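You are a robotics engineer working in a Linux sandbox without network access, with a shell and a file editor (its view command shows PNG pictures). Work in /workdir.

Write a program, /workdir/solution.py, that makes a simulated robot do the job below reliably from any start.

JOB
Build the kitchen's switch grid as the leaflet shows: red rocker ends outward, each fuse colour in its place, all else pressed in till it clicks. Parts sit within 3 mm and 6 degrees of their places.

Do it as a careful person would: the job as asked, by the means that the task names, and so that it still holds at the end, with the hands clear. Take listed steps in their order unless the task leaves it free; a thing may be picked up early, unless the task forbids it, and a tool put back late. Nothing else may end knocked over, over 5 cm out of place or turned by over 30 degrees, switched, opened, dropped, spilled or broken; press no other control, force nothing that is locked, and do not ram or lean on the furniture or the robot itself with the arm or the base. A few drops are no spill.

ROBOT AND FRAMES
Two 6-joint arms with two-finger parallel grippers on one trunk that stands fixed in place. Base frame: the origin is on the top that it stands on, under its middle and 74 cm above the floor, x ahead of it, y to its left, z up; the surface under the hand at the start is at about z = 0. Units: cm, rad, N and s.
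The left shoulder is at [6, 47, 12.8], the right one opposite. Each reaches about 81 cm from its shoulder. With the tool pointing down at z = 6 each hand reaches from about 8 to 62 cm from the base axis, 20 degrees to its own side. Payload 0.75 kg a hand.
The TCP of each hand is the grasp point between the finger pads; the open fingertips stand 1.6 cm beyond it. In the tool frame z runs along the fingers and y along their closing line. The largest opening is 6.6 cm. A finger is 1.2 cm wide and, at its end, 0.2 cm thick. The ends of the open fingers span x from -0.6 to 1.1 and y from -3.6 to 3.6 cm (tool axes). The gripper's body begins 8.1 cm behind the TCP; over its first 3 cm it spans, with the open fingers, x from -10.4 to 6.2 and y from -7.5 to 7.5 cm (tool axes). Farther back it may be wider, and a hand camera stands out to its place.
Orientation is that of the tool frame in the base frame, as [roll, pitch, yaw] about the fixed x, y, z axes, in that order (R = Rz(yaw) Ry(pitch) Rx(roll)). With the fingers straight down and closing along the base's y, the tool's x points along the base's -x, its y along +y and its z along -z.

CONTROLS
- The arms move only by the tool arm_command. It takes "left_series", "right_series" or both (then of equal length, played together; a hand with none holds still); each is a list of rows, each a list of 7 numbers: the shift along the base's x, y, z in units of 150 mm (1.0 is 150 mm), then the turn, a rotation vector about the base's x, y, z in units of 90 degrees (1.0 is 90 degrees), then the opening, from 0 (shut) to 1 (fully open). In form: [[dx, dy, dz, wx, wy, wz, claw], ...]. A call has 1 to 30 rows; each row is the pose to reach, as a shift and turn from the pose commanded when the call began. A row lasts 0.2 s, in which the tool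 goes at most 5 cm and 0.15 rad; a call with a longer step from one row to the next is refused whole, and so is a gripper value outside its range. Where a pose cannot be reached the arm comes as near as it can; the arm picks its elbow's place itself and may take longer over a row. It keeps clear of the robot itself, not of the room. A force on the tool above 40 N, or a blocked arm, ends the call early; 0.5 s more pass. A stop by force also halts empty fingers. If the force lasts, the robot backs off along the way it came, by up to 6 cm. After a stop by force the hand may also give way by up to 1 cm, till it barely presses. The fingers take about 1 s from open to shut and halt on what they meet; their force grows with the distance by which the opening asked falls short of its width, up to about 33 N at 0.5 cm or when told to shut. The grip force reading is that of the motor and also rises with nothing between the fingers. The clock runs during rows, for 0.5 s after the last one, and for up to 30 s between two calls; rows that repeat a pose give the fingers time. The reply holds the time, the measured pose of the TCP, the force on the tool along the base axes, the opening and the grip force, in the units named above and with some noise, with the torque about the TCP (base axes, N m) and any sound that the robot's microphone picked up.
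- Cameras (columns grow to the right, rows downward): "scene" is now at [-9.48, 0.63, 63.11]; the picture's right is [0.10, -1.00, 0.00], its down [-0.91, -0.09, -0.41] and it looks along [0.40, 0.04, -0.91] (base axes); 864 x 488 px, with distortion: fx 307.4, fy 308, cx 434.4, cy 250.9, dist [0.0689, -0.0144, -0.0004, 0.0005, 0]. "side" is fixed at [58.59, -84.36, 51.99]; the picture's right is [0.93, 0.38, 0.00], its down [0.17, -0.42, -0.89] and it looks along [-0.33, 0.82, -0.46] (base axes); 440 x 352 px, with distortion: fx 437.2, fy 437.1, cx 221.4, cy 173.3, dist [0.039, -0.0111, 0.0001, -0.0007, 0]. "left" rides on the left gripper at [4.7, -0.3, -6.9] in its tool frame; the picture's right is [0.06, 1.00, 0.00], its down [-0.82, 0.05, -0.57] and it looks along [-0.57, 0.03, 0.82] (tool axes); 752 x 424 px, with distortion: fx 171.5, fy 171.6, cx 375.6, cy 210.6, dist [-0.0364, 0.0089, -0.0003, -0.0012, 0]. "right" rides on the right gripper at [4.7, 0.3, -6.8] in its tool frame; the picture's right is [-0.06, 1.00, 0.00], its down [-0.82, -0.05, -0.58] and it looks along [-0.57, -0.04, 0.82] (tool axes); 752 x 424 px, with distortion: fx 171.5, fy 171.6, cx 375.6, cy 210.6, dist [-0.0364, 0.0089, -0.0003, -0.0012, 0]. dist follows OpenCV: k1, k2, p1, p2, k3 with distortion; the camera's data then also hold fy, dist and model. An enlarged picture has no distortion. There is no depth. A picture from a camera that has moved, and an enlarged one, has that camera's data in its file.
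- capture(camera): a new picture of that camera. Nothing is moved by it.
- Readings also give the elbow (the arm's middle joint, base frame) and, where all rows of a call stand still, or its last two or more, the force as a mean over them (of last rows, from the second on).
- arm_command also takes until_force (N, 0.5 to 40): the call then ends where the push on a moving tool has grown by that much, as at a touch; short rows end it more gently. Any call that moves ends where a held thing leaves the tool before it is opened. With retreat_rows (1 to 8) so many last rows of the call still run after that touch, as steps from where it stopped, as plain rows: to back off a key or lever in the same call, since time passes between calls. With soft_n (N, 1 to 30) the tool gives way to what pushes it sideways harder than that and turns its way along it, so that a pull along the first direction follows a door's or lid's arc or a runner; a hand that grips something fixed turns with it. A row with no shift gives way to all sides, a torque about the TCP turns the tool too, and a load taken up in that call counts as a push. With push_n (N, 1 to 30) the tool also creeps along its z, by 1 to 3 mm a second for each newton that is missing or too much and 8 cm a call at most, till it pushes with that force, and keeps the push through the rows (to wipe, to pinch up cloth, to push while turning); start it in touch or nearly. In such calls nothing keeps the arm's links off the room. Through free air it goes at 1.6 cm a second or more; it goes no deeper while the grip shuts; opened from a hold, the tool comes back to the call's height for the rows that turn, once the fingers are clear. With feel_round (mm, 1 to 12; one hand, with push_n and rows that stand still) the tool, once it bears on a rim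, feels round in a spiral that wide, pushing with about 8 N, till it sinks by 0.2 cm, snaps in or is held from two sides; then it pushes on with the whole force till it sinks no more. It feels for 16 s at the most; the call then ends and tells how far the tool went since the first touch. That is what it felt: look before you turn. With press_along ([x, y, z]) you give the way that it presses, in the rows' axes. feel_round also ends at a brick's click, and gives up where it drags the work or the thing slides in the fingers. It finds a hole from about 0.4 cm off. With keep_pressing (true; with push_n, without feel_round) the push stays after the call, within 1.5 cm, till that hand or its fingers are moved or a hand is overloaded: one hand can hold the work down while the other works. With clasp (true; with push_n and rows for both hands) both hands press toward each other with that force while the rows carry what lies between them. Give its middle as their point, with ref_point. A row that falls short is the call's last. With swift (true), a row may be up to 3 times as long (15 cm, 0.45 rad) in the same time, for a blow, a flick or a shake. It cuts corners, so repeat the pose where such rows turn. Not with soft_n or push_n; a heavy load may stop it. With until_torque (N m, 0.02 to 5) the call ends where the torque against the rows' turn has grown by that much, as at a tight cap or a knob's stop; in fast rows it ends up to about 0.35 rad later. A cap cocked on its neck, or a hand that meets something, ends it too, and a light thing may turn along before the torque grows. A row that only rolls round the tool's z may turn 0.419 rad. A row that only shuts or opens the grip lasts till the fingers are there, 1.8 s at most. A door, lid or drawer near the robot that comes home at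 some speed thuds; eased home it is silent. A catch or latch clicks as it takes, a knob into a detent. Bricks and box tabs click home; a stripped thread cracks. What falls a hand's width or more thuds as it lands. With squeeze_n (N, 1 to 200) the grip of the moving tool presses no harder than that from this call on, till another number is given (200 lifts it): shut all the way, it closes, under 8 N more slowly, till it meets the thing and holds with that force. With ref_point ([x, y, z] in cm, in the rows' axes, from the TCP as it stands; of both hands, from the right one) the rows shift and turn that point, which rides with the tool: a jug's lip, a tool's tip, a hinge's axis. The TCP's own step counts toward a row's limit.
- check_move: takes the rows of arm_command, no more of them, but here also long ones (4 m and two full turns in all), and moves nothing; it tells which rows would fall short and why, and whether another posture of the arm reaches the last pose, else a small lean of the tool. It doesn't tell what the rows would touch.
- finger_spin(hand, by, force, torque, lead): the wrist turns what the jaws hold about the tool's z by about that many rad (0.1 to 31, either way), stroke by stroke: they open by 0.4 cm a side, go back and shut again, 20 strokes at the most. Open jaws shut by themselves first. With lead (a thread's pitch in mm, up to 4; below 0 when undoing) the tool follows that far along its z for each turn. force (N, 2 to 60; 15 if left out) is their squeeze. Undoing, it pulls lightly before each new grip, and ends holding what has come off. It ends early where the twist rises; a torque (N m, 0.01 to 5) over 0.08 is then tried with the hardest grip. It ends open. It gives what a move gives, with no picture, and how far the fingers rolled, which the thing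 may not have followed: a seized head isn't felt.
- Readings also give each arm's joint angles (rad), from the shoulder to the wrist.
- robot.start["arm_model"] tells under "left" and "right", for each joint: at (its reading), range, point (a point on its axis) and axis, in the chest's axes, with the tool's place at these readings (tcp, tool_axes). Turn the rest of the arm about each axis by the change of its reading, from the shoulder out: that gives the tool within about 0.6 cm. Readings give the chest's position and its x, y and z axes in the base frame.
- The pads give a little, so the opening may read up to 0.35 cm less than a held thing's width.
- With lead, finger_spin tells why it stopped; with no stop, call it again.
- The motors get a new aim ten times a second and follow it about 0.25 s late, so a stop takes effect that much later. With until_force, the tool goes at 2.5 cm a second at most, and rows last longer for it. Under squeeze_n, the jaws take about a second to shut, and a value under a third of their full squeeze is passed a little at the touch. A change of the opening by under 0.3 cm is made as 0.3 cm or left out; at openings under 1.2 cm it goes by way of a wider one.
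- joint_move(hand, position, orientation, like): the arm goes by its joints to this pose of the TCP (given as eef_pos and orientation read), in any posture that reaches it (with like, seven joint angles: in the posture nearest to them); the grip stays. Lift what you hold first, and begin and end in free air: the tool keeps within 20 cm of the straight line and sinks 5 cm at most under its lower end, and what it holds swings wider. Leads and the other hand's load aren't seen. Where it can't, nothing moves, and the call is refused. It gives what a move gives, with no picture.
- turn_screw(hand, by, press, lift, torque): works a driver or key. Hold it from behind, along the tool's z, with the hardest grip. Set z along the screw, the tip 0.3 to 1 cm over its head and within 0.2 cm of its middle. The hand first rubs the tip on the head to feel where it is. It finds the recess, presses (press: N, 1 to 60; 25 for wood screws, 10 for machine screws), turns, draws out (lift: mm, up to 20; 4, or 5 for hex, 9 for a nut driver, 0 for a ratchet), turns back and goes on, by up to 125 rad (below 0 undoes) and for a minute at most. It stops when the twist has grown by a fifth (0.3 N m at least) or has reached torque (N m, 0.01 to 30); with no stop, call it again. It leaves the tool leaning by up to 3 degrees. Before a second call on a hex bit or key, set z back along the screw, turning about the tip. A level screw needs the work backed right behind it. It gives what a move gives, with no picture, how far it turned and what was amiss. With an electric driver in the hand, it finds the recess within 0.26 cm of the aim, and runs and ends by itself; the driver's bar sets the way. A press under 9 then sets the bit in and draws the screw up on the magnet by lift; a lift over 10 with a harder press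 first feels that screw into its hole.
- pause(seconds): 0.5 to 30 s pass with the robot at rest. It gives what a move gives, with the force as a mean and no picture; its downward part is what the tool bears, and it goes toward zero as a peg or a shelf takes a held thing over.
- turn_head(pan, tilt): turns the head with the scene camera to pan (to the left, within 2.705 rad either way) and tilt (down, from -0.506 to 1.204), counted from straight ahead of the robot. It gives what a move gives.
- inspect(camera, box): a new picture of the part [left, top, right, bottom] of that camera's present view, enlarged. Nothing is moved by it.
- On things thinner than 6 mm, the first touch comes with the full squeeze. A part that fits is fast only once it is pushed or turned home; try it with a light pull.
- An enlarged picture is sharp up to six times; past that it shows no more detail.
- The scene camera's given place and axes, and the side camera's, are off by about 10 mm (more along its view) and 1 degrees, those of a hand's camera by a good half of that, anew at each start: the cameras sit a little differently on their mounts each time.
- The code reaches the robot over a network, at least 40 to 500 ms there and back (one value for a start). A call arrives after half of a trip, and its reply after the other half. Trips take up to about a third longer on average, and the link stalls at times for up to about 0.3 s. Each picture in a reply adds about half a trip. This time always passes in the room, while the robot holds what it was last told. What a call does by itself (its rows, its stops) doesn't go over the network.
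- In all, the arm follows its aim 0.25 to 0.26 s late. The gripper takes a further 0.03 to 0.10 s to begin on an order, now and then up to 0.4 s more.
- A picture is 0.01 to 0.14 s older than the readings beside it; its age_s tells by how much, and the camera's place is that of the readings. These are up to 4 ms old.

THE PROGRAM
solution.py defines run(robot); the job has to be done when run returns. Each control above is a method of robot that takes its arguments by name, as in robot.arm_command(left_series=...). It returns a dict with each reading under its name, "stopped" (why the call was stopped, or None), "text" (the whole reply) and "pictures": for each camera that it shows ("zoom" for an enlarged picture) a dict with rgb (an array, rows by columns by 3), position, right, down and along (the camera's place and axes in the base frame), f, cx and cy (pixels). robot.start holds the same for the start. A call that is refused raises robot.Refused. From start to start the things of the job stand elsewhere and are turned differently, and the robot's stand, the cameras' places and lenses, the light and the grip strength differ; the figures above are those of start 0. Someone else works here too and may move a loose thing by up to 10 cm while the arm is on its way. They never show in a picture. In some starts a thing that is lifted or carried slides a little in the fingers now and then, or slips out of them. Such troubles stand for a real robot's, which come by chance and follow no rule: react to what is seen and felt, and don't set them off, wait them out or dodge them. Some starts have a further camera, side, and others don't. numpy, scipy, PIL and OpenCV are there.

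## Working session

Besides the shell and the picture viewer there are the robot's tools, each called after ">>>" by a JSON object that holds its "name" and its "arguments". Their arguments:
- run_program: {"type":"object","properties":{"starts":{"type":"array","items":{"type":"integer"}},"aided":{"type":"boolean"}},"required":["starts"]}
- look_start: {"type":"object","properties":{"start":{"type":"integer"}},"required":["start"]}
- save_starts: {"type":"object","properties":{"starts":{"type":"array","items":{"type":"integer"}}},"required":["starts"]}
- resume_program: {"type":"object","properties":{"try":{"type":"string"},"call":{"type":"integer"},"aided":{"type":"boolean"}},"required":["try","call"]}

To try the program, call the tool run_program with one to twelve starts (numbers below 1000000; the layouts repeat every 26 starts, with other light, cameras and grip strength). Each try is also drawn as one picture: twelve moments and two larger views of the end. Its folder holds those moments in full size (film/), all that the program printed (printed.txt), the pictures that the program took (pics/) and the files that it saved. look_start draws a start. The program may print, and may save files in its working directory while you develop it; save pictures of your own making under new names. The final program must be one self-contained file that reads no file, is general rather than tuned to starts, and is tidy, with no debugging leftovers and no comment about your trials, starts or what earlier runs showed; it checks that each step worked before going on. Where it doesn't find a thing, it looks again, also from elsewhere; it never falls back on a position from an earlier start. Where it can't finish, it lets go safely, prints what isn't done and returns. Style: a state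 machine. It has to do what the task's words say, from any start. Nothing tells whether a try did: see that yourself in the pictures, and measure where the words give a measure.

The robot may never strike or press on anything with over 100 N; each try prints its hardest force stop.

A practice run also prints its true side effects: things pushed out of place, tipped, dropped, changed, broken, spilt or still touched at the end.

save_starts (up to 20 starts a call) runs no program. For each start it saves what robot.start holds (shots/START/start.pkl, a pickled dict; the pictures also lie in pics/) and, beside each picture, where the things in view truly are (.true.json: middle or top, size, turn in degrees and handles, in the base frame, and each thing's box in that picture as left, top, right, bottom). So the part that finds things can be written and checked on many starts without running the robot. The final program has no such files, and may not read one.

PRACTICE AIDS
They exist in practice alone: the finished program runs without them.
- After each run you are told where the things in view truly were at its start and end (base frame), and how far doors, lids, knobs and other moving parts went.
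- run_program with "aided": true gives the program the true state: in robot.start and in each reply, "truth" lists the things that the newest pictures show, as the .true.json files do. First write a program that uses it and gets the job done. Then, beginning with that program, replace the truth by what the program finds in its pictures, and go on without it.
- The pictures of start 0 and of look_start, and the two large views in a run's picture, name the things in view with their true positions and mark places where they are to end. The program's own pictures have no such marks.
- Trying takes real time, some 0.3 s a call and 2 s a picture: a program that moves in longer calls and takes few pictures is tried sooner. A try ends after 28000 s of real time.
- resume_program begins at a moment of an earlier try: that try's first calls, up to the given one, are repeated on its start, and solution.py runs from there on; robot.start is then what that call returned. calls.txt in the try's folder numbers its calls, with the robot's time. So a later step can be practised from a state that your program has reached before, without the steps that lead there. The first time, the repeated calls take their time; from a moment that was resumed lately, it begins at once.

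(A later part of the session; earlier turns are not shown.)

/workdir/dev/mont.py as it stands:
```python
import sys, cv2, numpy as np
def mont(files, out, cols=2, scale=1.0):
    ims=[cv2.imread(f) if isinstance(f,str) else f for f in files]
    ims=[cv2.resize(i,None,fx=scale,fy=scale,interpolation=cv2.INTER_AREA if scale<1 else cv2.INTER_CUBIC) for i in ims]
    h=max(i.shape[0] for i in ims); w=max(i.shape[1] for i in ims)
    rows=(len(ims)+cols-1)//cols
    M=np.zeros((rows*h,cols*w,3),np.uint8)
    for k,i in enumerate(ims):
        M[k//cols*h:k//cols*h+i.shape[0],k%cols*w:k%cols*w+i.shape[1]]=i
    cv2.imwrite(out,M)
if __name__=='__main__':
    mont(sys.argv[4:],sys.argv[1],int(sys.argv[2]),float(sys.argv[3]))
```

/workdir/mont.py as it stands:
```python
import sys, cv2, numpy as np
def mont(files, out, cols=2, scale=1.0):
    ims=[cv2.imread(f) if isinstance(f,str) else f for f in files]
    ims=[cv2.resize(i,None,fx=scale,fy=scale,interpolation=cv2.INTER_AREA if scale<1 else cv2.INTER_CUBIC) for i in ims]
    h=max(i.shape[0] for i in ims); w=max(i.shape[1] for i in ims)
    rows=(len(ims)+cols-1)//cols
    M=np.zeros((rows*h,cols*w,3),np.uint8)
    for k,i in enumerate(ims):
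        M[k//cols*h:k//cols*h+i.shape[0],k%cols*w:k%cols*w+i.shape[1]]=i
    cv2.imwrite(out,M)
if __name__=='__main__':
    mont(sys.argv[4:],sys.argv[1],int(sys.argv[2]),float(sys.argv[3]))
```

```bash
cd /workdir; cat dev/ed.py; cat dev/tr.py; cat dev/pic.py; cat dev/lib.py | head -150
```

```text
def sub(path, old, new, count=1):
    s=open(path).read()
    assert s.count(old)>=1, (path, old)
    assert count!=1 or s.count(old)==1, (path, old, s.count(old))
    open(path,'w').write(s.replace(old,new))
def between(path, first, last, new):
    s=open(path).read(); assert s.count(first)==1,(path,first,s.count(first))
    a=s.index(first); e=s.index(last,a) if last else len(s)
    open(path,'w').write(s[:a]+new+s[e:])
a,b,c,d,e,f,g,h,i=(f'/workdir/src/{n}.py' for n in 'a_geometry b_things c_vision d_search e_chain f_arm g_world h_plan i_job'.split())
# per call: tool pose, force, width and the truth of the things that moved;  tr.py run first last
import sys,pickle,re,numpy as np
from scipy.spatial.transform import Rotation
run,a,b=sys.argv[1],int(sys.argv[2]),int(sys.argv[3])
d=pickle.load(open(f'/workdir/runs/{run}/log.pkl','rb')); log=d['log']
P=open(f'/workdir/runs/{run}/printed.txt').read().split('\n')
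marks={}
for l in P:
    m=re.match(r'\[(\d+) (\d+)s cpu\d+\] (\w+)',l)
    if m: marks.setdefault(int(m[1]),[]).append(m[3])
base=min(marks) if marks else 0
seen=[]
key=lambda t:(t['name'],tuple(t['centre']),t['tilt'],t['yaw'])
known=set()
for i,l in enumerate(log):
    i+=base; r=l['reply']; tr=r.get('truth') or []
    new=[t for t in tr if key(t) not in known]; known|={key(t) for t in tr}
    if not a<=i<=b: continue
    s='%d %s '%(i,'/'.join(marks.get(i,[])))
    if l['name']=='arm_command':
        h='left' if 'left_series' in l['args'] else 'right'
        R=Rotation.from_euler('xyz',r[h+'_orientation']).as_matrix()
        s+='%s n%d %s slant %d F%s w%.2f g%.0f %s %s'%(h[0],len(l['args'][h+'_series']),np.round(r[h+'_eef_pos'],2).tolist(),np.degrees(np.arccos(-R[2,2])),np.round(r[h+'_ft_force']).astype(int).tolist(),r[h+'_grip_width'],r[h+'_gripper_force'],r.get('heard') or '',(r['stopped'] or '')[:70])
    else: s+=l['name']
    for t in new: s+='  | %s %s y%d t%d'%(t['name'].split()[-1],t['centre'],t['yaw'],t['tilt'])
    print(s)
# pic.py RUN cols scale call... : the debug pictures at or just after these calls (a-b for all in a range; rN for the raw picture of call N)
import sys,glob,re,os,pickle,cv2; sys.path.insert(0,'/workdir/dev')
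from mont import mont
run=sys.argv[1]; F=sorted((int(re.search(r'/d(\d+)_',f)[1]),f) for f in glob.glob(f'/workdir/runs/{run}/d*.jpg')); out=[]; log=None
for a in sys.argv[4:]:
    if a[0]=='r':
        log=log or pickle.load(open(f'/workdir/runs/{run}/log.pkl','rb'))['log']; n=int(a[1:])
        n=next(k for k in range(n,len(log)) if log[k]['name']=='inspect'); out.append((f'r{n}',cv2.imdecode(log[n]['reply']['pictures']['zoom']['rgb'],1)[:,:,::-1].copy()))
    elif '-' in a: lo,hi=map(int,a.split('-')); out+=[(os.path.basename(f),cv2.imread(f)) for n,f in F if lo<=n<=hi]
    else: out+=[(os.path.basename(f),cv2.imread(f)) for n,f in F if n>=int(a)][:1]
for t,i in out: cv2.putText(i,t.replace('.jpg',''),(5,22),0,0.8,(0,255,255),2)
mont([i for _,i in out],'/workdir/v/a.png',int(sys.argv[2]),float(sys.argv[3]))
"""loads src/*.py into one namespace for experiments"""
import gzip,glob,sys,os,json,pickle,time
sys.path.insert(0,'/workdir/dev')
for _f in sorted(glob.glob(os.environ.get('SRC','/workdir/src')+'/*.py')):
    exec(compile(open(_f).read(),_f,'exec'),globals())
from mont import mont
def campose(p): return pose(p['position'],Rotation.from_matrix(np.array([p['right'],p['down'],p['along']]).T).as_matrix())
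def toolpose(s,h): return pose(s[h+'_eef_pos'],Rotation.from_euler('xyz',s[h+'_orientation']).as_matrix())
def views(run,tags=None):
    d=pickle.load(open(f'/workdir/runs/{run}/log.pkl','rb')); out=[]
    cast={c:colour_cast(p['rgb']) for c,p in d['start']['pictures'].items()}
    for i,l in enumerate(d['log']):
        if l['name']=='inspect' and (tags is None or l['tag'] in tags):
            p=l['reply']['pictures']['zoom']; c=l['args']['camera']; v=View(p,campose(p),cast[c]); v.cam=c; v.tag=l['tag']; v.state=l['state']; v.n=i; v.read=v.T.copy(); out.append(v)
    return d['start'],out
def truth(n):
    out={}
    for f in glob.glob(f'/workdir/shots/{n}/pics/*.true.json'):
        for t in json.load(open(f))['things']: out[(t['name'],*t['centre'])]=t
    return list(out.values())
def draw(v,placed,others=(),scale=1,crop=None,im=None,col=(255,0,255)):
    if im is None: im=cv2.resize(v.rgb[:,:,::-1],None,fx=scale,fy=scale,interpolation=cv2.INTER_CUBIC)
    if not placed: return im
    uv=(v.pixels(Outline(v,placed,others,5000).points)+0.5)*scale-0.5
    for u in uv: cv2.circle(im,tuple((u*16).astype(int).tolist()),10,col,-1,cv2.LINE_AA,4)
    if crop and len(uv): im=cv2.getRectSubPix(im,crop,tuple(((uv.min(0)+uv.max(0))/2).tolist()))
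    return im
def bundle(build,par,vs,free,reaches=(5,3,3,2),prior=0.3):
    """vs: list of [view,T,extra]; build(par,extra)->Shape.  Views sharing the same list object for T share the pose."""
    par=dict(par); p0=dict(par); nf=len(free)
    keys=[]; [keys.append(id(x[1])) for x in vs if id(x[1]) not in keys]
    for reach in reaches:
        M=[]
        for v,Tb,ex in vs:
            T=Tb[0]; S=build(par,ex); o=Outline(v,[(S,T)],(),3000); found,across,worth=o.search(v,np.eye(4),reach); P=apply(inv(T),o.points)
            raw=lambda Sh: np.array([[s.corners[a],s.corners[b]] for s in Sh.solids for a,b,_,_ in s.edges])
            E=raw(S); L=E[:,1]-E[:,0]; t=(((P[:,None]-E[None,:,0])*L).sum(2)/(L*L).sum(1).clip(1e-9)).clip(0,1)
            e=np.linalg.norm(E[None,:,0]+t[...,None]*L-P[:,None],axis=2).argmin(1); t=t[np.arange(len(P)),e][:,None]; D=[]
            for k in free:
                q=dict(par); q[k]+=1e-3; dE=(raw(build(q,ex))-E)/1e-3; D.append(dE[e,0]*(1-t)+dE[e,1]*t)
            planes=across@v.T[:3,:2].T-((found-v.centre)/v.f*across).sum(1)[:,None]*v.T[:3,2]
            M.append((P,np.array(D).reshape(nf,len(P),3),planes,worth))
        x=np.zeros(nf)
        for it in range(4):
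            H=np.eye(nf+6*len(keys))*1e-3; b=np.zeros(len(H)); R=[]; done=set()
            for (v,Tb,ex),(P,D,planes,worth) in zip(vs,M):
                T=Tb[0]; j=keys.index(id(Tb)); W=apply(T,P+np.tensordot(x,D,1)); eye=v.T[:3,3]
                G=planes*(v.f/((W-eye)@v.T[:3,2]))[:,None]; r=-(G*(W-eye)).sum(1)
                J=np.c_[((D@T[:3,:3].T)*G).sum(2).T,G,np.cross(W-T[:3,3],G)]
                w=worth/(1+(r/max(0.6,reach/(1.2+it)))**2)**2
                ix=np.r_[:nf,nf+6*j:nf+6*j+6]; H[np.ix_(ix,ix)]+=J.T@(J*w[:,None]); b[ix]+=J.T@(w*r); R.append(float((worth*np.exp(-r*r/2)).mean()))
                if len(Tb)>1 and j not in done:
                    done.add(j); s=slice(nf+6*j,nf+6*j+6); I=np.diag(1/np.square(Tb[2])); H[s,s]+=I; b[s]+=I@offset(Tb[1],T)
            H[:nf,:nf]+=np.eye(nf)/prior**2; b[:nf]+=(np.array([p0[k]-par[k] for k in free])-x)/prior**2
            d=np.linalg.solve(H,b); x+=d[:nf]; done=set()
            for v,Tb,ex in vs:
                j=keys.index(id(Tb))
                if j not in done: Tb[0]=nudged(Tb[0],d[nf+6*j:nf+6*j+6]); done.add(j)
        for k,dx in zip(free,x): par[k]+=dx
    sd=np.sqrt(np.diag(np.linalg.inv(H)))[:nf]
    print(' '.join(f'{k}={par[k]:.3f}({s:.3f})' for k,s in zip(free,sd)),'| sup',np.round(R,2)[:24])
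    return par
np.set_printoptions(precision=3,suppress=True,linewidth=200)
class Logged:
    """wraps the robot and keeps calls and replies (without the pixels)"""
    def __init__(s,robot): s._r=robot; s.start=robot.start; s.Refused=robot.Refused; s.log=[]; s.t=robot.start.get('time_s',0)
    def __getattr__(s,name):
        def call(**k):
            r=getattr(s._r,name)(**k); q=dict(r); s.t=r.get('time_s',s.t)
            if r.get('pictures'): q['pictures']={c:{**p,'rgb':cv2.imencode('.png',p['rgb'],[cv2.IMWRITE_PNG_COMPRESSION,1])[1]} for c,p in r['pictures'].items()}
            s.log.append(dict(name=name,args=k,reply=q)); return r
        return call
    def save(s): pickle.dump(dict(start=s.start,log=s.log),open('log.pkl','wb'))
class End(BaseException): pass
class Replay:
    class Refused(Exception): pass
    def __init__(s,run):
        d=pickle.load(open(f'/workdir/runs/{run}/log.pkl','rb')); s.start=d['start']; s.log=d['log']; s.i=0; s.t=0
    def __getattr__(s,name):
        def call(**k):
            if s.i>=len(s.log): raise End('log ends')
            l=s.log[s.i]
            if l['name']!=name: raise End(f'call {s.i}: {name} but log has {l["name"]}')
            s.i+=1; r=dict(l['reply']); s.t=r.get('time_s',s.t)
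            if r.get('pictures'): r['pictures']={c:{**p,'rgb':cv2.imdecode(p['rgb'],1)} for c,p in r['pictures'].items()}
            return r
        return call
DEV=dict(n=0,robot=None,pics=True)
def dev_picture(view,placed,others,tag):
    if DEV['pics']:
        DEV['n']+=1; cv2.imwrite('d%03d_%s.jpg'%(getattr(DEV['robot'],'count',DEV['n']),tag),draw(view,placed,others))
def dev_plan(p):
    tip=p.part.T@p.grip.T; end=p.goal@p.grip.T; a=lambda T:np.degrees(np.arccos(min(1,-T[2,2])))*np.sign(-T[2,0]+1e-9)
    print('  PLAN',p.arm.hand,p.part.kind,p.part.middle.round(1),'tilt %d'%np.degrees(lean(p.part.T)),'w%.1f slant %d -> %d'%(p.grip.width,a(tip),a(end)),'seat' if p.seat else 'spot',p.goal[:3,3].round(1),'cost %.1f'%p.cost)
Logged.count=property(lambda s:len(s.log)+s.__dict__.get('base',0))
def checkpoint(job,state,robot):
    hs=[job,job.world,*job.arms]
    for h in hs: h.robot=None
    with gzip.open('ck%03d.pkl'%robot.count,'wb',1) as f: pickle.dump((job,state.__name__),f)
    for h in hs: h.robot=robot
def restore(path,robot):
    job,name=pickle.load((gzip.open if open(path,'rb').read(2)==b'\x1f\x8b' else open)(path,'rb'))
    for h in [job,job.world,*job.arms]: h.robot=robot
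    if job.plan and hasattr(job.plan.grip,'T'):
        same=[g for g in grips_for(job.plan.part.kind) if np.allclose(g.T,job.plan.grip.T)]
        if same: job.plan.grip=same[0]
    return job,getattr(job,name)
NAME={'switch module':'switch','fuse holder':'holder','cable grommet':'grommet','fuse carrier':'fuse'}
class Pics:
    def __init__(s,pics): s.pics=list(pics)
    def inspect(s,**k): return {'pictures':{'zoom':s.pics.pop(0)}}
def cached(n):
    d=pickle.load(open(f'/workdir/dev/cache/{n:02d}.pkl','rb')); w=d['job'].world; w.barred=w.barred.astype(np.float32); w.backdrop=w.backdrop.astype(np.float32)
    w.misses,w.fumbles,w.loose=[],[],[]; w.steps=leaflet(); w.stands=[(STAND,raised(w.large[k].T,-w.LARGE[k][0])) for k in ('frame','plate')]
    for t in w.large.values(): t.sure=False; t.looks=t.failures=0
    w.robot=Pics(d['pics']); tr=d['truth']; sh=w.housing.middle-[t['centre'] for t in tr if 'housing' in t['name']][0]; sh[2]=0
    order=iter(['brown','red','brown','black']); out=[]
    for t in tr:
        if t['name'] in NAME:
            k=NAME[t['name']]; out.append(dict(t,kind=k if k!='fuse' else next(order)+' fuse',c=t['centre']+sh))
    return d['job'],[View(p,w.camera,w.cast) for p in d['pics']],out

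def dev_trouble(e):
    import traceback
    print('TROUBLE',type(e).__name__)
    if not isinstance(e,Trouble): traceback.print_exc(file=sys.stdout); DEV['bugs']=DEV.get('bugs',0)+1
def dev_run(robot,job=None,state=None,until=lambda job,state:False,tmax=1500,every=('choose','line_up','lay_plate','recover')):
    cv2.setNumThreads(1); t0=robot.t
    try:
        if job is None: job=Job(robot); state=job.begin
        while state and robot.t-t0<tmax and DEV.get('bugs',0)<4 and not until(job,state):
            print(f'[{robot.count} {robot.t:.0f}s cpu{time.process_time():.0f}] {state.__name__}')
            if state.__name__ in every: checkpoint(job,state,robot)
            state=job.step(state)
        if not state: job.finish()
    finally: robot.save(); print(' \n'*900)
    return job
```

```bash
cd /workdir; cat dev/sum.py; cat dev/dump.py; cat dev/bl.py; cat dev/v1.py | head -60; cat dev/build.py; cat dev/head.txt; ls dev
```

```text
# one line per state sequence + troubles
import sys,re
for run in sys.argv[1:]:
    L=open(f'/workdir/runs/{run}/printed.txt').read().split('\n'); print('==',run); line=''
    for i,l in enumerate(L):
        m=re.match(r'\[(\d+) (\d+)s cpu\d+\] (\w+)',l)
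        if m:
            s=m[3]
            if s=='choose': print(line); line=f'{m[1]} {m[2]}s'
            else: line+=' '+dict(approach='A',grasp='G',line_up='L',insert='I',push_home='P',set_down='D',recover='REC').get(s,s)
        elif l.startswith('  PLAN'): w=l.split(); line+='('+w[1][0]+' '+w[2]+' t'+re.search(r'tilt (\d+)',l)[1]+' '+re.search(r'(w\S+) slant (\S+) -> (\S+)',l).expand(r'\1 \2>\3')+')'
        elif l.startswith('    peck') and ' 0.5 ' in l[:14]: line+='.'
        elif l.startswith('    felt'): line+='f'
        elif 'heard: snap' in l: line+='*'
        elif l.startswith('TROUBLE'): line+=' <'+L[i-1][:60]+'>'
        elif l.startswith('    width'):
            w=l.split()
            if not -0.4<float(w[1])-float(w[3])<0.3: line+='w'+w[1]
    print(line)
# replays a run (SRC = its code) and keeps the inputs of the vision steps
import sys; sys.path.insert(0,'/workdir/dev')
import lib,copy,io,contextlib
from lib import *
run=sys.argv[1]; DEV['pics']=False
rp=Replay(run); out=[]
job=Job(rp); state=job.begin
last={}
ol=Arm.look
def look(arm,*a,**k):
    v=ol(arm,*a,**k); last['view']=v; last['call']=rp.i-1; return v
Arm.look=look
def snap(tag,arm,**k):
    w=job.world; v=last['view']; l=rp.log[last['call']]['reply']
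    out.append(dict(tag=tag,run=run,call=last['call'],pic={**l['pictures']['zoom']},cast=arm.cast,T=v.T.copy(),tip=arm.tip,width=arm.width,truth=l.get('truth'),
        held=copy.copy(arm.held) and Thing(arm.held.kind,arm.held.T.copy(),arm.held.sure),large={k:Thing(t.kind,t.T.copy()) for k,t in w.large.items()},seated=w.seated(),
        loose=[Thing(t.kind,t.T.copy(),t.sure) for t in w.loose],goal=job.plan.goal.copy(),seat=copy.copy(job.plan.seat),grip=copy.copy(job.plan.grip),pick=last.get('pick'),held0=last.get('held0'),**k))
def wrap(cls,name,pre):
    f=getattr(cls,name)
    def g(s,*a,**k):
        pre(s,*a,**k); return f(s,*a,**k)
    g.__name__=name; setattr(cls,name,g)
wrap(Job,'check_hold',lambda s,view:snap('hold',s.arm))
wrap(Job,'sight_seat',lambda s,view:snap('sight',s.arm))
wrap(World,'examine',lambda s,view,part,hand:job.plan and snap('examine',job.arm,part=Thing(part.kind,part.T.copy(),part.sure)))
f0=Job.check_seat
def check_seat(s):
    w=s.world; loose=list(w.loose); large=dict(w.large); r=f0(s); a,b=w.loose,w.large; w.loose,w.large=loose,large; snap('seat',s.arm); w.loose,w.large=a,b; return r
Job.check_seat=check_seat
g0=Job.grasp
def grasp(s):
    r=g0(s)
    if s.arm.held: last['pick']=rp.i; last['held0']=s.arm.held.T.copy()
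    return r
Job.grasp=grasp
cv2.setNumThreads(1)
try:
    with contextlib.redirect_stdout(io.StringIO()):
        while state: state=job.step(state)
except End as e: print(run,e)
pickle.dump(out,open(f'dev/bench/{run}.pkl','wb')); print(run,rp.i,len(rp.log),collections.Counter(o['tag'] for o in out))
# bench loader
import sys; sys.path.insert(0,'/workdir/dev')
from lib import *
cv2.setNumThreads(1); DEV['pics']=False
def bench(tags,runs=None):
    out=[]
    for f in sorted(glob.glob('/workdir/dev/bench/*.pkl')):
        if runs and not any(r in f for r in runs): continue
        out+=[o for o in pickle.load(open(f,'rb')) if o['tag'] in tags]
    return out
def view_of(o): return View({**o['pic'],'rgb':cv2.imdecode(o['pic']['rgb'],1)},o['T'].copy(),o['cast'])
def true_near(o,kind,point):
    """truth entry of this kin nearest to a world point, and the shift world - true"""
    tr=o['truth'] or []
    h=[t for t in tr if 'housing' in t['name']]
    key={'switch':'switch module','holder':'fuse holder','grommet':'grommet','frame':'frame','plate':'plate'}.get(kind,'carrier')
    c=[t for t in tr if key in t['name']]
    if not h or not c: return None,None
    sh=o['large']['housing'].middle-h[0]['centre']; sh[2]=0
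    return min(c,key=lambda t:np.linalg.norm(t['centre']+sh-point)),sh
class W(World):
    def __init__(s,o,near=None):
        s.large=o['large']; s.steps=leaflet(); s.misses=[]; s.robot_parts=[]; s.barred=np.zeros(Relief.SIZE,np.float32)
        s.loose=[t for t in o['loose'] if near is None or np.linalg.norm(t.middle-near)>1.5]
        for t in o['seated']:
            for seat in s.seats(False):
                if seat.kind==t.kind and np.linalg.norm((s.housing.T@seat.poses[0])[:3,3]-t.T[:3,3])<0.3: seat.filled=True
def hand_view(o):
    v=view_of(o); v.riders=[(fingers_shape(round(o['width'],2)),inv(v.T)@o['tip'])]; return v
from bl import *
import io,contextlib
def replay(run,ck,upto):
    rp=Replay(run); rp.i=ck; job,state=restore(f'/workdir/runs/{run}/ck{ck:03d}.pkl',rp); V=[]
    ol=Arm.look
    def look(arm,*a,**k):
        v=ol(arm,*a,**k); v.hand=arm.in_view(); v.call=rp.i-1; V.append(v); return v
    Arm.look=look; os_=World.scene_view
    def sv(w,*a,**k):
        v=os_(w,*a,**k); v.hand=[]; v.call=rp.i-1; V.append(v); return v
    World.scene_view=sv
    with contextlib.redirect_stdout(io.StringIO()):
        while rp.i<upto: state=job.step(state)
    Arm.look=ol; World.scene_view=os_
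    return job,{v.call:v for v in V},rp
if __name__=='__main__':
    job,V,rp=replay('017_start62',175,193); w=job.world
    pickle.dump(([(t.kind,t.T) for t in w.landmarks()],{k:(v.rgb,v.T,v.f,v.centre,v.image,v.hand) for k,v in V.items()}),open('/tmp/c62.pkl','wb'))
    v=V[187]; tones=v.tones(v.image); others=[*w.landmarks(),*v.hand]
    ex=v.painted(others); explained=(ex!=MAT)*likeness(tones,ex)
    g=lambda a:cv2.cvtColor((a.clip(0,1)*255).astype(np.uint8),cv2.COLOR_GRAY2BGR)
    mont([g(explained),g(likeness(tones,WHITE)),g(likeness(tones,GREY)),g((tones[...,0]+2)/3)],'/workdir/v/a.png',2,0.9)
    eye=v.T[:3,3]; relief=Relief(w.landmarks())
    pts=np.stack(np.meshgrid(np.arange(15,41,.33),np.arange(-4,22,.33),[0.]),-1).reshape(-1,3); pts[:,2]=relief.at(pts)+1.3
    for s in find_parts(v,['module'],pts,others,relief,thorough=True): print(s.kind,s.middle.round(1),int(np.degrees(lean(s.T))),'q%.2f sup%.2f spill%.2f'%(s.quality,s.fit.support,s.cover.spill))
    for p in ((400,30),(350,110),(370,205),(420,230),(275,235)): print(p,tones[p[1],p[0]])
# concatenates src/*.py without the dev lines
import glob,sys
text=''.join(open(f).read() for f in sorted(glob.glob('/workdir/src/*.py')))
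text='\n'.join(l for l in text.split('\n') if not l.endswith('# dev'))
head=open('/workdir/dev/head.txt').read()
open(sys.argv[1] if len(sys.argv)>1 else '/workdir/solution.py','w').write(head+text)
"""Builds the switch grid: grommets, frame, switches, fuse holders, fuse carriers and cover plate, in this order.

Everything is found by fitting its shape to pictures. A planner picks arm and grip, and stands a part up on the
table first where it cannot be put in as it lies. The state machine is the class Job, at the end of the file."""

__pycache__
an1.py
an2.py
an3.py
an4.py
an5.py
an6.py
b0.py
b1.py
b2.py
bench
bench_old
bl.py
build.py
c1.py
cache
cal.pkl
chaos.py
dump.py
e1.py
e2.py
e3.py
e4.py
ed.py
exp1.py
f0.py
f1.py
f2.py
f3.py
fitlib.py
fr.pkl
full.py
g1.py
g2.py
g3.py
gr1.py
h1.py
h2.py
h3.py
h4.py
h5.py
h6.py
h7.py
head.txt
k1.py
k2.py
kin0.py
lib.py
lib0.py
m1.py
m2.py
m3.py
m4.py
m5.py
mock.py
mock.sh
mont.py
mv1.py
mv2.py
mv3.py
mv4.py
mv5.pkl
mv5.py
mv_011_start0.pkl
mv_011_start1.pkl
mv_011_start11.pkl
mv_011_start9.pkl
p1.py
p2.py
p3.py
p3.sh
p4.py
pic.py
q1.py
q2.py
q3.py
r1.py
r2.py
s1.py
s10.py
s11.py
s2.py
s3.py
s4.py
s5.py
s6.py
s7.py
s8.py
s8.sh
s9.py
sc.py
src011
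src014
src016
src017
src018
st1.py
st2.py
sum.py
t1.py
t2.py
t3.py
tr.py
v1.py
v2.py
x_reach.py
```

```bash
cd /workdir; python dev/sum.py 018_start66 | cut -c1-700; grep -n "lay_plate" runs/018_start66/printed.txt | head
```

```text
== 018_start66
 begin calibrate
31 56s A(l grommet t0 w2.6 0>0) G L I. P*
44 76s A(l grommet t0 w2.6 -13>-14) G L I.. P*
61 102s A(l frame t0 w2.1 0>0) G L I. P*
79 127s A(l switch t0 w3.4 0>0) G L I. P*
93 147s A(l switch t86 w4.6 -23>63) G D
103 164s A(l switch t0 w3.4 0>0) G L I <insert: dropped on purpose> REC search
128 190s look_closer A(l switch t86 w4.6 -44>42) G D
143 234s A(l switch t0 w3.4 0>0) G L I. P*
160 259s A(l switch t86 w4.6 -30>56) G D
170 278s A(l switch t0 w3.4 7>7) G L I. P*
184 299s A(l switch t83 w3.4 40>-49) look_closer A(l switch t84 w3.4 40>-49) Gw3.94
193 315s A(l switch t84 w3.4 40>-49) look_closer A(l switch t83 w4.6 46>-42) G D
209 346s A(l switch t0 w3.4 7>7) G L I.. P*
225 369s A(r holder t0 w2.5 7>7) G L I. P*
241 394s A(r holder t0 w2.5 14>14) G L I <insert: dropped on purpose> REC search
269 422s look_closer A(l holder t5 w2.5 -5>0) G L I. P*
287 463s A(r holder t1 w2.5 21>21) G L I. P*
306 490s A(r holder t86 w4.6 11>12) G D
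317 507s A(r holder t85 w4.6 -36>49) G D
327 523s A(l holder t0 w2.5 0>0) G L I. P*
345 550s A(l red t0 w2.0 6>7) G L I <insert: dropped on purpose> REC search
371 575s look_closer A(l red t86 w2.0 -30>56) G D
387 613s A(l red t0 w2.0 0>0) G L I. P check_seat
400 630s A(r black t0 w2.0 6>7) G L I <insert: dropped on purpose> REC search
426 665s A(r brown t0 w2.0 14>14) G L I. P check_seat
441 689s A(r brown t86 w1.4 -37>49) G D replan(r brown t86 w1.4 -37>49) D replan(r brown t86 w1.4 -37>49) D
457 715s A(l brown t0 w2.0 0>0) G L I.. P check_seat
473 739s A(r black t86 w3.9 14>14) look_closer <look_closer: the black fuse is not where it was> REC search <search: no black fuse is to be found> REC search <search: no black fuse is to be found> REC search
574 884s look_closer <look_closer: the black fuse is not where it was> REC search
597 924s A(r black t90 w3.6 11>14) look_closer <look_closer: the black fuse is not where it was> REC search
622 964s A(r black t36 w3.0 0>36) look_closer <look_closer: the black fuse is not where it was> REC search
674 1053s A(r black t69 w4.0 -17>-41) look_closer <look_closer: the black fuse is not where it was> REC search
701 1096s A(l black t22 w2.0 20>-6) look_closer <look_closer: the black fuse is not where it was> REC search
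729 1143s A(r black t80 w3.6 19>-8) look_closer <look_closer: the black fuse is not where it was> REC search <search: no black fuse is to be found> REC search
818 1297s look_closer A(l black t45 w2.0 -45>0) G L I. P check_seat
836 1326s A(r plate t0 w2.1 -13>-14) G L lay_plate check_seat
858 1356s look_closer A(l plate t0 w2.1 -13>-14) G L lay_platef check_seat <check_seat: the plate is not in its seat> REC
894 1413s look_closer* <look_closer: the plate is not where it was> REC
912 1440s look_closer <look_closer: the left arm was hindered: stopped in row 13 (l> REC
928 1464s look_closer <look_closer: the plate is not where it was> REC
946 1492s look_closer <look_closer: the plate is not where it was> REC
962 1514s look_closer <look_closer: the plate is not where it was> REC
982 1545s look_closer <look_closer: the left arm was hindered: stopped in row 5 (le> REC
999 1574s look_closer <look_closer: the left arm was hindered: stopped in row 4 (le> REC
1018 1604s look_closer <look_closer: the left arm was hindered: stopped in row 4 (le> REC
1031 1622s look_closer <look_closer: the left arm was hindered: stopped in row 15 (l> REC
1044 1642s look_closer
1050 1660s look_closer <look_closer: the left arm was hindered: stopped in row 3 (le> REC
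1064 1674s look_closer
1068 1686s look_closer <look_closer: the left arm was hindered: stopped in row 13 (l> REC
1079 1696s look_closer <look_closer: the left arm was hindered: stopped in row 15 (l>
1028:[851 1347s cpu176] lay_plate
1065:[879 1388s cpu180] lay_plate
```

```bash
cd /workdir; python dev/tr.py 018_start66 408 426 | cut -c1-260; awk '/^\[413 /,/^\[426 /' runs/018_start66/printed.txt | cut -c1-200 | head -40; python dev/pic.py 018_start66 3 0.75 r419 r421 r423 r424 r425 r494
```

```text
408  r n1 [35.79, 1.48, 11.89] slant 6 F[7, 9, 4] w1.89 g33    | carrier [35.4, 2.1, 9.3] y-89 t0
409  inspect
410 insert r n2 [35.29, 1.49, 15.86] slant 6 F[-4, -7, -3] w1.89 g33    | carrier [34.9, 2.1, 13.3] y-89 t0
411  r n4 [35.22, 1.47, 15.55] slant 6 F[-4, -7, -3] w3.38 g0    | carrier [42.8, 0.0, 7.4] y-96 t85
412  r n1 [35.23, 1.39, 18.48] slant 6 F[-1, -4, 0] w3.38 g0  
413 recover r n2 [35.26, 1.5, 18.07] slant 6 F[1, 1, 2] w0.00 g26  
414  r n9 [23.89, -45.9, 25.85] slant 1 F[2, 0, 3] w0.00 g26  
415  inspect
416  inspect
417  inspect
418  inspect
419  inspect
420  inspect
421  inspect
422  inspect
423 search inspect
424  l n7 [32.88, 3.99, 20.03] slant 10 F[-3, 6, -3] w6.48 g0  
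425  inspect
426 choose/approach l n7 [23.56, 43.15, 25.8] slant 4 F[4, -1, 2] w6.48 g0  
[413 651s cpu88] recover
  follow housing [ 0.02  0.05  0.    0.   -0.   -0.  ] 0.58
  follow plate [ 0.13 -0.05 -0.14 -0.    0.   -0.  ] 0.58
  brown fuse [ 39.6 -27.5   3. ] tilt   0 q1.35 sup0.69
  brown fuse [ 25.3 -33.9   0.9] tilt  86 q1.19 sup0.45
[423 655s cpu90] search
  brown fuse [ 39.6 -27.5   3. ] tilt   0 q1.35 sup0.69
  brown fuse [ 25.3 -33.9   0.9] tilt  86 q1.19 sup0.45
    orient left  blur 4 tries 0 sup 0.62 n 240 [ 0.3  0.4  0.2 -1.4  1.9 -0.8]
  brown fuse [ 39.6 -27.5   3. ] tilt   0 q1.35 sup0.69
  brown fuse [ 25.3 -33.9   0.9] tilt  86 q1.19 sup0.45
  black fuse [48.2 -1.7  0.9] tilt  86 q1.14 sup0.65
[426 665s cpu91] choose
```

View /workdir/v/a.png

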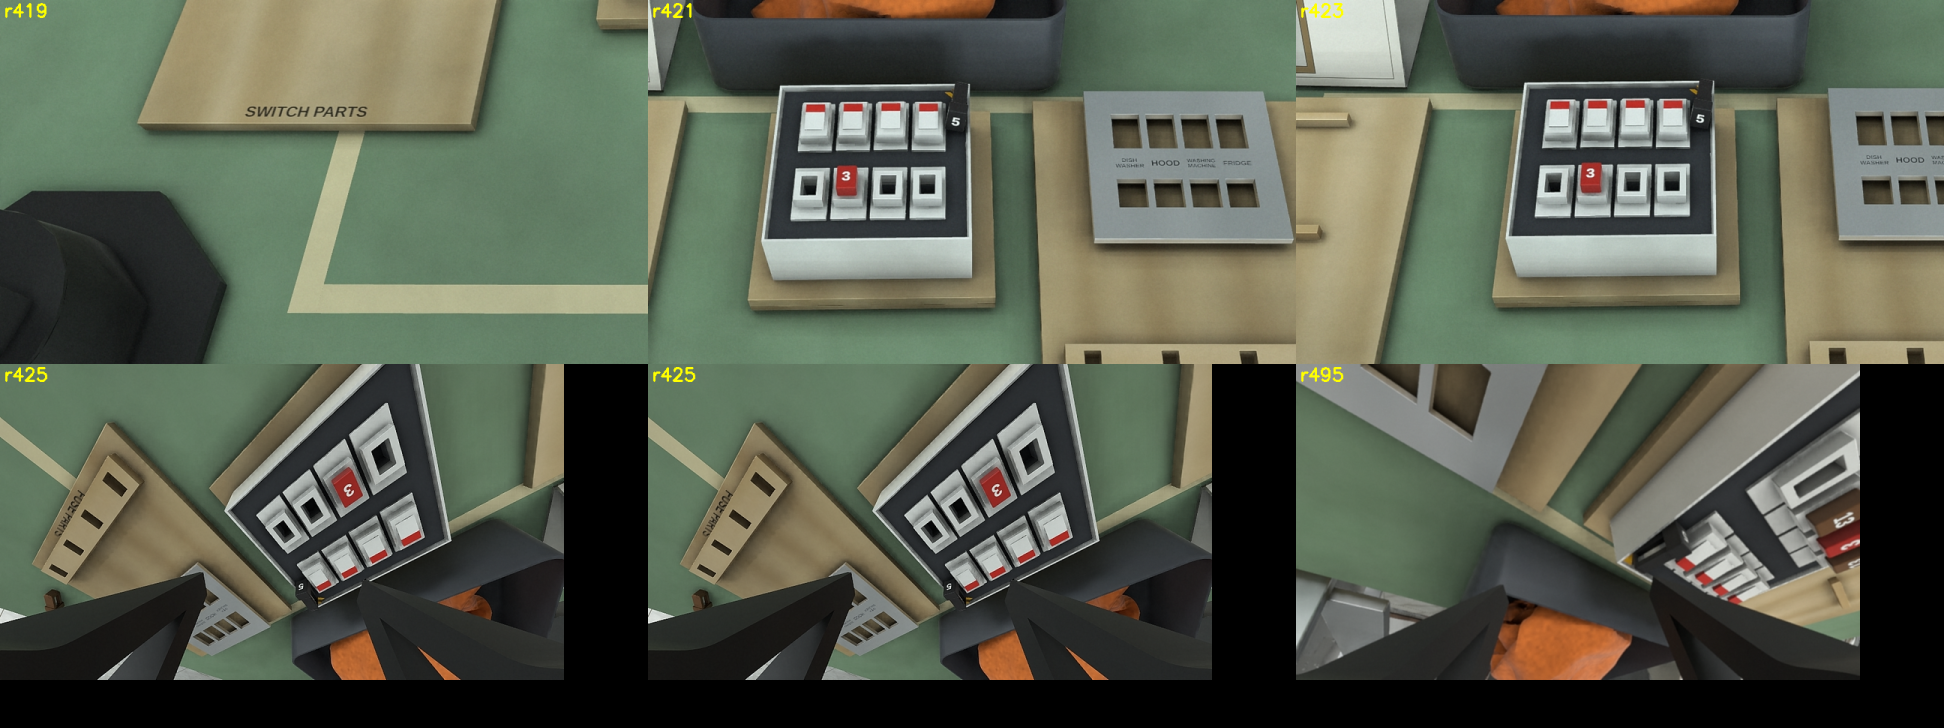

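```bash
cd /workdir; for r in runs/01[4678]_start*; do awk -v r=$r '/\] lay_plate/{p=1; print "== " r; print last} /over /{last=$0} p&&/peck|felt|seat sup|push |snap|TROUBLE/{print} /\] (choose|recover)/{p=0}' $r/printed.txt | cut -c1-150; done | head -170
```

```text
== runs/014_start54
    over [ 0.3  1.  -0.3 -0.1  0.   0.1]
    peck [ 0.8  0.1 -0.6] [1.1 3.3 7.5]
    seat sup 0.55 q1.19 [-3.3 -0.2  1.8 -1.3  1.2 -0.3]
    push 7 [-0.  -2.   1.  -0.3  0.1 -0. ] [ 0.3 -0.2 16.4] 0.0
    push 14 [-0.1 -1.9  0.9 -0.4 -0.1 -0.1] [-4.  -9.5 20.8] 0.0
   TEXT heard: snap | stops so far: 7, the hardest at 43 N
    push 21 [-0.4 -1.7 -0.3 -0.6  0.  -0.1] [-2.2 -5.8 30.6] 0.0
== runs/014_start58
    over [-13.9   9.1  -0.3  -0.4   1.2   1.6]
    peck [-6.3  3.5  4.2] [-0.3  2.  12.2]
    seat sup 0.14 q0.64 [-0.7  0.2 -0.1  0.5 -2.2 -2.2]
== runs/016_start57
    over [ 1.3 -0.6 -2.5 -0.1  0.3 -0.1]
    peck [ 0.9 -0.6  0.5  0.3  0.  -0. ] [5.  6.1 7. ]
    peck [ 1.1 -0.1  0.1  0.5 -0.3 -0.1] [ 4.3  6.4 10.4]
    peck [ 0.2  0.2 -0.1  0.2 -0.2 -0.1] [ 3.2  4.8 11.4]
    seat sup 0.52 q1.15 [-0.7  0.7  1.6 -0.4 -0.4  0.1]
    push 7 [ 0.1 -2.3  0.5 -0.4  0.2 -0.2] [ 0.6  0.2 10.4] 0.0
    push 14 [ 0.1 -2.1  0.2 -0.5 -0.   0. ] [-2.6 -5.9 13.9] 0.0
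    push 21 [ 0.1 -2.   0.  -0.5 -0.   0. ] [-2.6 -6.6 22.5] 0.0
   TEXT heard: snap
    push 28 [-0.4 -2.5 -1.1 -0.7  0.1  0. ] [ 1.9  3.8 36.9] 0.0
== runs/016_start63
    over [ 0.2  0.2 -1.4 -0.2  0.2  0. ]
    peck [-0.3 -0.7  0.4  0.1  0.   0. ] [-0.4 -0.6 12.5]
    seat sup 0.42 q1.09 [-0.   0.   8.4 -0.4  0.2  0. ]
== runs/016_start63
    over [-0.5  0.1  2.6 -0.3 -0.1  0. ]
    peck [-0.4  0.  -1.6 -0.1  0.   0.1] [ 1.2 -4.1 11.2]
    felt [-0.5 -0.1 -1.8  0.1 -0.4  1.1] [ 0.  11.4  9.8]
    seat sup 0.52 q1.18 [-0.4  1.6  2.1 -0.4  0.8  0.4]
    push 7 [-0.9  1.2  0.6  0.   0.  -0. ] [ 1.  -2.5 16.8] 0.0
    push 14 [-0.8  1.   0.5  0.   0.1  0. ] [-2.7  7.8 19.2] 0.0
   TEXT heard: snap
    push 21 [-1.   1.7 -0.5  0.4  0.1 -0.1] [-3.5  5.4 29.4] 0.0
== runs/016_start67
    over [ 0.6 -0.3  0.9 -0.1  0.3  0.1]
    peck [ 0.8  0.4 -1.9  0.1  0.2  0. ] [-0.4  0.1 11.1]
    peck [ 1.4  0.8  1.2  0.6 -0.3 -0.2] [2.7 5.5 7.4]
    peck [ 0.  -0.6 -2.   0.2 -0.3 -0.1] [2.1 3.8 8.4]
    seat sup 0.67 q1.28 [-0.8  0.   0.8 -0.1  0.1 -0.2]
    push 7 [-0.  -3.1  0.5 -0.7  0.2 -0.2] [3.3 5.4 9.2] 0.0
    push 14 [ 0.2 -2.9  0.1 -0.4  0.1 -0.1] [-1.  -3.9 15.6] 0.0
   TEXT heard: snap
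    push 21 [ 0.2 -3.4 -0.9 -0.7  0.2 -0.1] [-0.1 -0.5 26.4] 0.0
== runs/016_start68
    over [ 1.  -0.8 -2.6 -0.   0.5 -0. ]
    peck [ 0.7 -0.9 -0.7  0.2  0.1  0.1] [2.8 6.2 6.7]
    peck [ 1.1 -0.3 -0.2  0.3 -0.2  0. ] [ 3.4  5.  10. ]
    peck [ 1.4  0.1  0.1  0.7 -0.2 -0.4] [4.6 5.5 3.4]
    peck [ 0.4 -0.2 -0.5  0.3 -0.  -0.3] [3.6 7.1 6.6]
    seat sup 0.47 q1.06 [ 0.8 -0.4  1.  -0.2 -0.4 -0.1]
    push 7 [-1.7 -2.5  1.4 -0.4  0.2 -0.1] [-0.3  1.  15. ] 0.0
    push 14 [-1.7 -2.5  1.2 -0.5  0.4  0.2] [-6.2 -9.2 18.2] 0.0
   TEXT heard: snap
    push 21 [-2.1 -2.8  0.2 -0.7  0.4  0.2] [-3.8 -5.9 24.5] 0.0
== runs/017_start55
    over [ 0.  -0.6 -5.2 -0.2  0.2 -0.1]
    peck [ 0.6  0.1 -3.1  0.2 -0.  -0. ] [ 2.1  2.1 10.6]
    seat sup 0.55 q1.13 [ 0.1  0.2  1.3 -0.3 -1.4  0.1]
    push 7 [-1.1 -0.5  1.4 -0.4  0.1  0.1] [ 0.1  0.6 16.5] 0.0
    push 14 [-1.1 -0.3  1.3 -0.3  0.1 -0. ] [ 1.5  1.4 20.5] 0.0
   TEXT heard: snap
    push 21 [-1.5 -0.4  0.4 -0.   0.2  0.1] [-0.3  0.9 28.6] 0.0
== runs/017_start56
    over [-0.7 -1.2 -3.6  0.1 -0.  -0. ]
    peck [-0.4 -0.3  0.2  0.3 -0.  -0.1] [-0.2  1.4  9.9]
    seat sup 0.29 q0.92 [ 0.7 -0.3  4.4  3.1 -0.6 -0.4]
    push 7 [ 1.3 -0.7  1.8  0.1 -0.1 -0.1] [ 2.1  5.4 11.1] 0.0
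    push 14 [ 1.3 -0.7  1.5  0.2 -0.2 -0. ] [-1.3 -3.5 19.8] 0.0
   TEXT heard: snap
    push 21 [ 1.2 -0.9  0.4  0.2 -0.2 -0. ] [-1.6 -3.7 25.1] 0.0
== runs/017_start61
    over [ 1.2 -0.7  0.5 -0.3  0.4 -0.1]
    peck [ 0.6 -0.2 -2.2  0.2 -0.1 -0.3] [3.9 4.7 5.7]
    seat sup 0.56 q1.15 [-0.  -0.1  0.9 -0.  -0.1 -0.2]
    push 7 [-0.5 -1.   1.8  0.  -0.3 -0.1] [ 4.1  6.3 12.2] 0.0
    push 14 [-0.5 -0.8  1.5 -0.2 -0.3 -0.1] [ -5.3 -10.   18.8] 0.0
   TEXT heard: snap
    push 21 [-0.8 -1.1  0.5 -0.5 -0.  -0.1] [-3.5 -5.4 31.1] 0.0
== runs/017_start65
    over [ 2.1 -0.3  0.4 -0.1  0.1 -0.3]
    peck [ 1.3 -0.4  0.5  0.1 -0.2 -0.2] [2.5 2.9 9.6]
    peck [ 1.8  0.1  1.   0.6 -0.2 -0.3] [ 2.1  2.1 13.5]
    peck [ 0.1  1.4  0.9  0.8 -0.2 -0.1] [ 1.2  1.  10.3]
    peck [-0.3  0.2  0.6  0.8 -0.4 -0.2] [ 2.7  3.1 11.8]
    seat sup 0.41 q1.05 [-0.3  0.1  9.7 -0.1  0.3  0.1]
== runs/017_start65
    over [-1.7  0.1  1.6 -0.3  0.1 -0.2]
    peck [-0.7  0.3  0.4 -0.2 -0.2 -0.1] [-1.1  0.7 13.9]
    felt [-0.  -0.6 -2.4 -0.1  0.3  0.3] [-2.6  1.4  6.6]
    seat sup 0.53 q1.15 [-0.7 -0.1  2.5 -0.1  0.3 -0.2]
    push 7 [-1.6  1.5  1.6  0.3  0.2 -0. ] [-1.5  1.3 16.1] 0.0
    push 14 [-1.5  1.3  1.5  0.2  0.2 -0.2] [-2.1  2.5 21.3] 0.0
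    push 21 [-1.5  1.2  1.4  0.2  0.2 -0.2] [-2.   3.2 28.4] 0.0
   TEXT heard: snap
    push 26 [-1.9  1.9  0.6  0.4  0.3 -0.2] [-1.4  2.4 38.1] 0.0
== runs/018_start66
    over [-2.  -0.3 -4.1  0.3 -0.1  0.3]
    peck [-0.7  0.9 -1.7  0.1 -0.1  0. ] [-5.9 -9.   1. ]
    peck [ 1.8 -1.1 -0.5  0.3 -0.1  0.2] [5.3 6.8 6.1]
    peck [ 0.2  0.  -0.9  0.2 -0.2  0.2] [3.4 3.  5.9]
    seat sup 0.53 q1.17 [-0.1 -1.3  8.5  0.1  0.7  0.3]
== runs/018_start66
    over [ 0.8  0.5 -2.9  0.1  0.2 -0.2]
    peck [ 0.5  0.7 -1.7 -0.4 -0.1  0.2] [ 0.7 -1.2  1.9]
    felt [-3.9  7.8 -5.  -1.  -2.4  0.9] [-1.3 -0.3  4.7]
    seat sup 0.04 q0.17 [ 0.2 -0.1  1.1 -0.  -0.2 -0. ]
TROUBLE Trouble
== runs/018_start69
    over [ 0.4 -0.8  2.2  0.2  0.1  0.2]
    peck [-0.9 -0.5 -0.2  0.3 -0.2  0.1] [0.  0.6 7.1]
    peck [-0.5  0.3 -0.   0.4 -0.2  0.1] [ 0.3  1.4 10.3]
    seat sup 0.61 q1.27 [-0.2 -1.   1.8  0.5  0.8 -0.1]
    push 7 [-0.4 -1.1  2.2 -0.2 -0.2  0.1] [ 0.3 -1.  17.6] 0.0
    push 14 [-0.4 -1.1  2.2 -0.2 -0.2  0.1] [-2.  -4.7 22.2] 0.0
   TEXT heard: snap
    push 21 [-0.8 -1.4  1.2 -0.4  0.1  0. ] [-1.7 -3.2 32.6] 0.0
== runs/018_start70
    over [ 0.4 -0.8  0.2 -0.3  0.2 -0. ]
    peck [ 0.5 -0.4 -3.2  0.1 -0.1 -0. ] [2.3 2.1 8.4]
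    seat sup 0.42 q1.04 [-1.2 -0.2  2.2  1.1 -0.  -0.2]
    push 7 [ 0.3 -1.1  1.1 -0.3  0.1 -0.1] [ 1.5  1.3 13.4] 0.0
    push 14 [ 0.3 -1.2  1.  -0.3  0.1 -0.1] [-2.3 -4.3 20. ] 0.0
   TEXT heard: snap
    push 21 [ 0.1 -1.8 -0.  -0.4  0.1 -0.1] [ 0.2 -2.4 29.1] 0.0
== runs/018_start71
    over [ 0.6 -0.2 -4.7  0.   0.1  0. ]
TROUBLE Trouble
== runs/018_start71
    over [-0.5  1.  -0.1 -0.   0.2  0.2]
    peck [-0.   1.1 -3.3 -0.1  0.1  0.2] [ 0.4 -0.4  6.4]
    peck [ 1.1 -1.1 -0.1 -0.5 -0.6  0. ] [-0.3  0.4  9.5]
    peck [-0.3 -1.2 -0.1 -0.4 -0.2  0. ] [ 0.9 -2.4 12.1]
    peck [-0.   1.1 -3.4 -0.1 -0.2  0. ] [ 2.3 -2.5  9.7]
    peck [-0.2  1.1 -3.2 -0.2 -0.1  0.1] [ 0.4 -0.6  4.1]
    peck [ 0.9  0.2 -1.7 -0.2 -0.2  0.2] [1.4 0.6 4.4]
    felt [ 0.8  0.6 -3.9 -2.1 -1.6  1.3] [-0.6 -0.5 -1.4]
    seat sup 0.52 q1.12 [ 0.5  1.1  1.3  0.4 -0.  -0.6]
    push 7 [-2.   1.3  1.5  0.3  0.4 -0.2] [-2.   4.1 14.7] 0.0
    push 14 [-1.9  1.3  1.4  0.2  0.3 -0.1] [-4.1  5.6 20.8] 0.0
   TEXT heard: snap
    push 21 [-2.4  1.4  0.8  0.3  0.4 -0.1] [-7.1 11.3 28.6] 0.0
```

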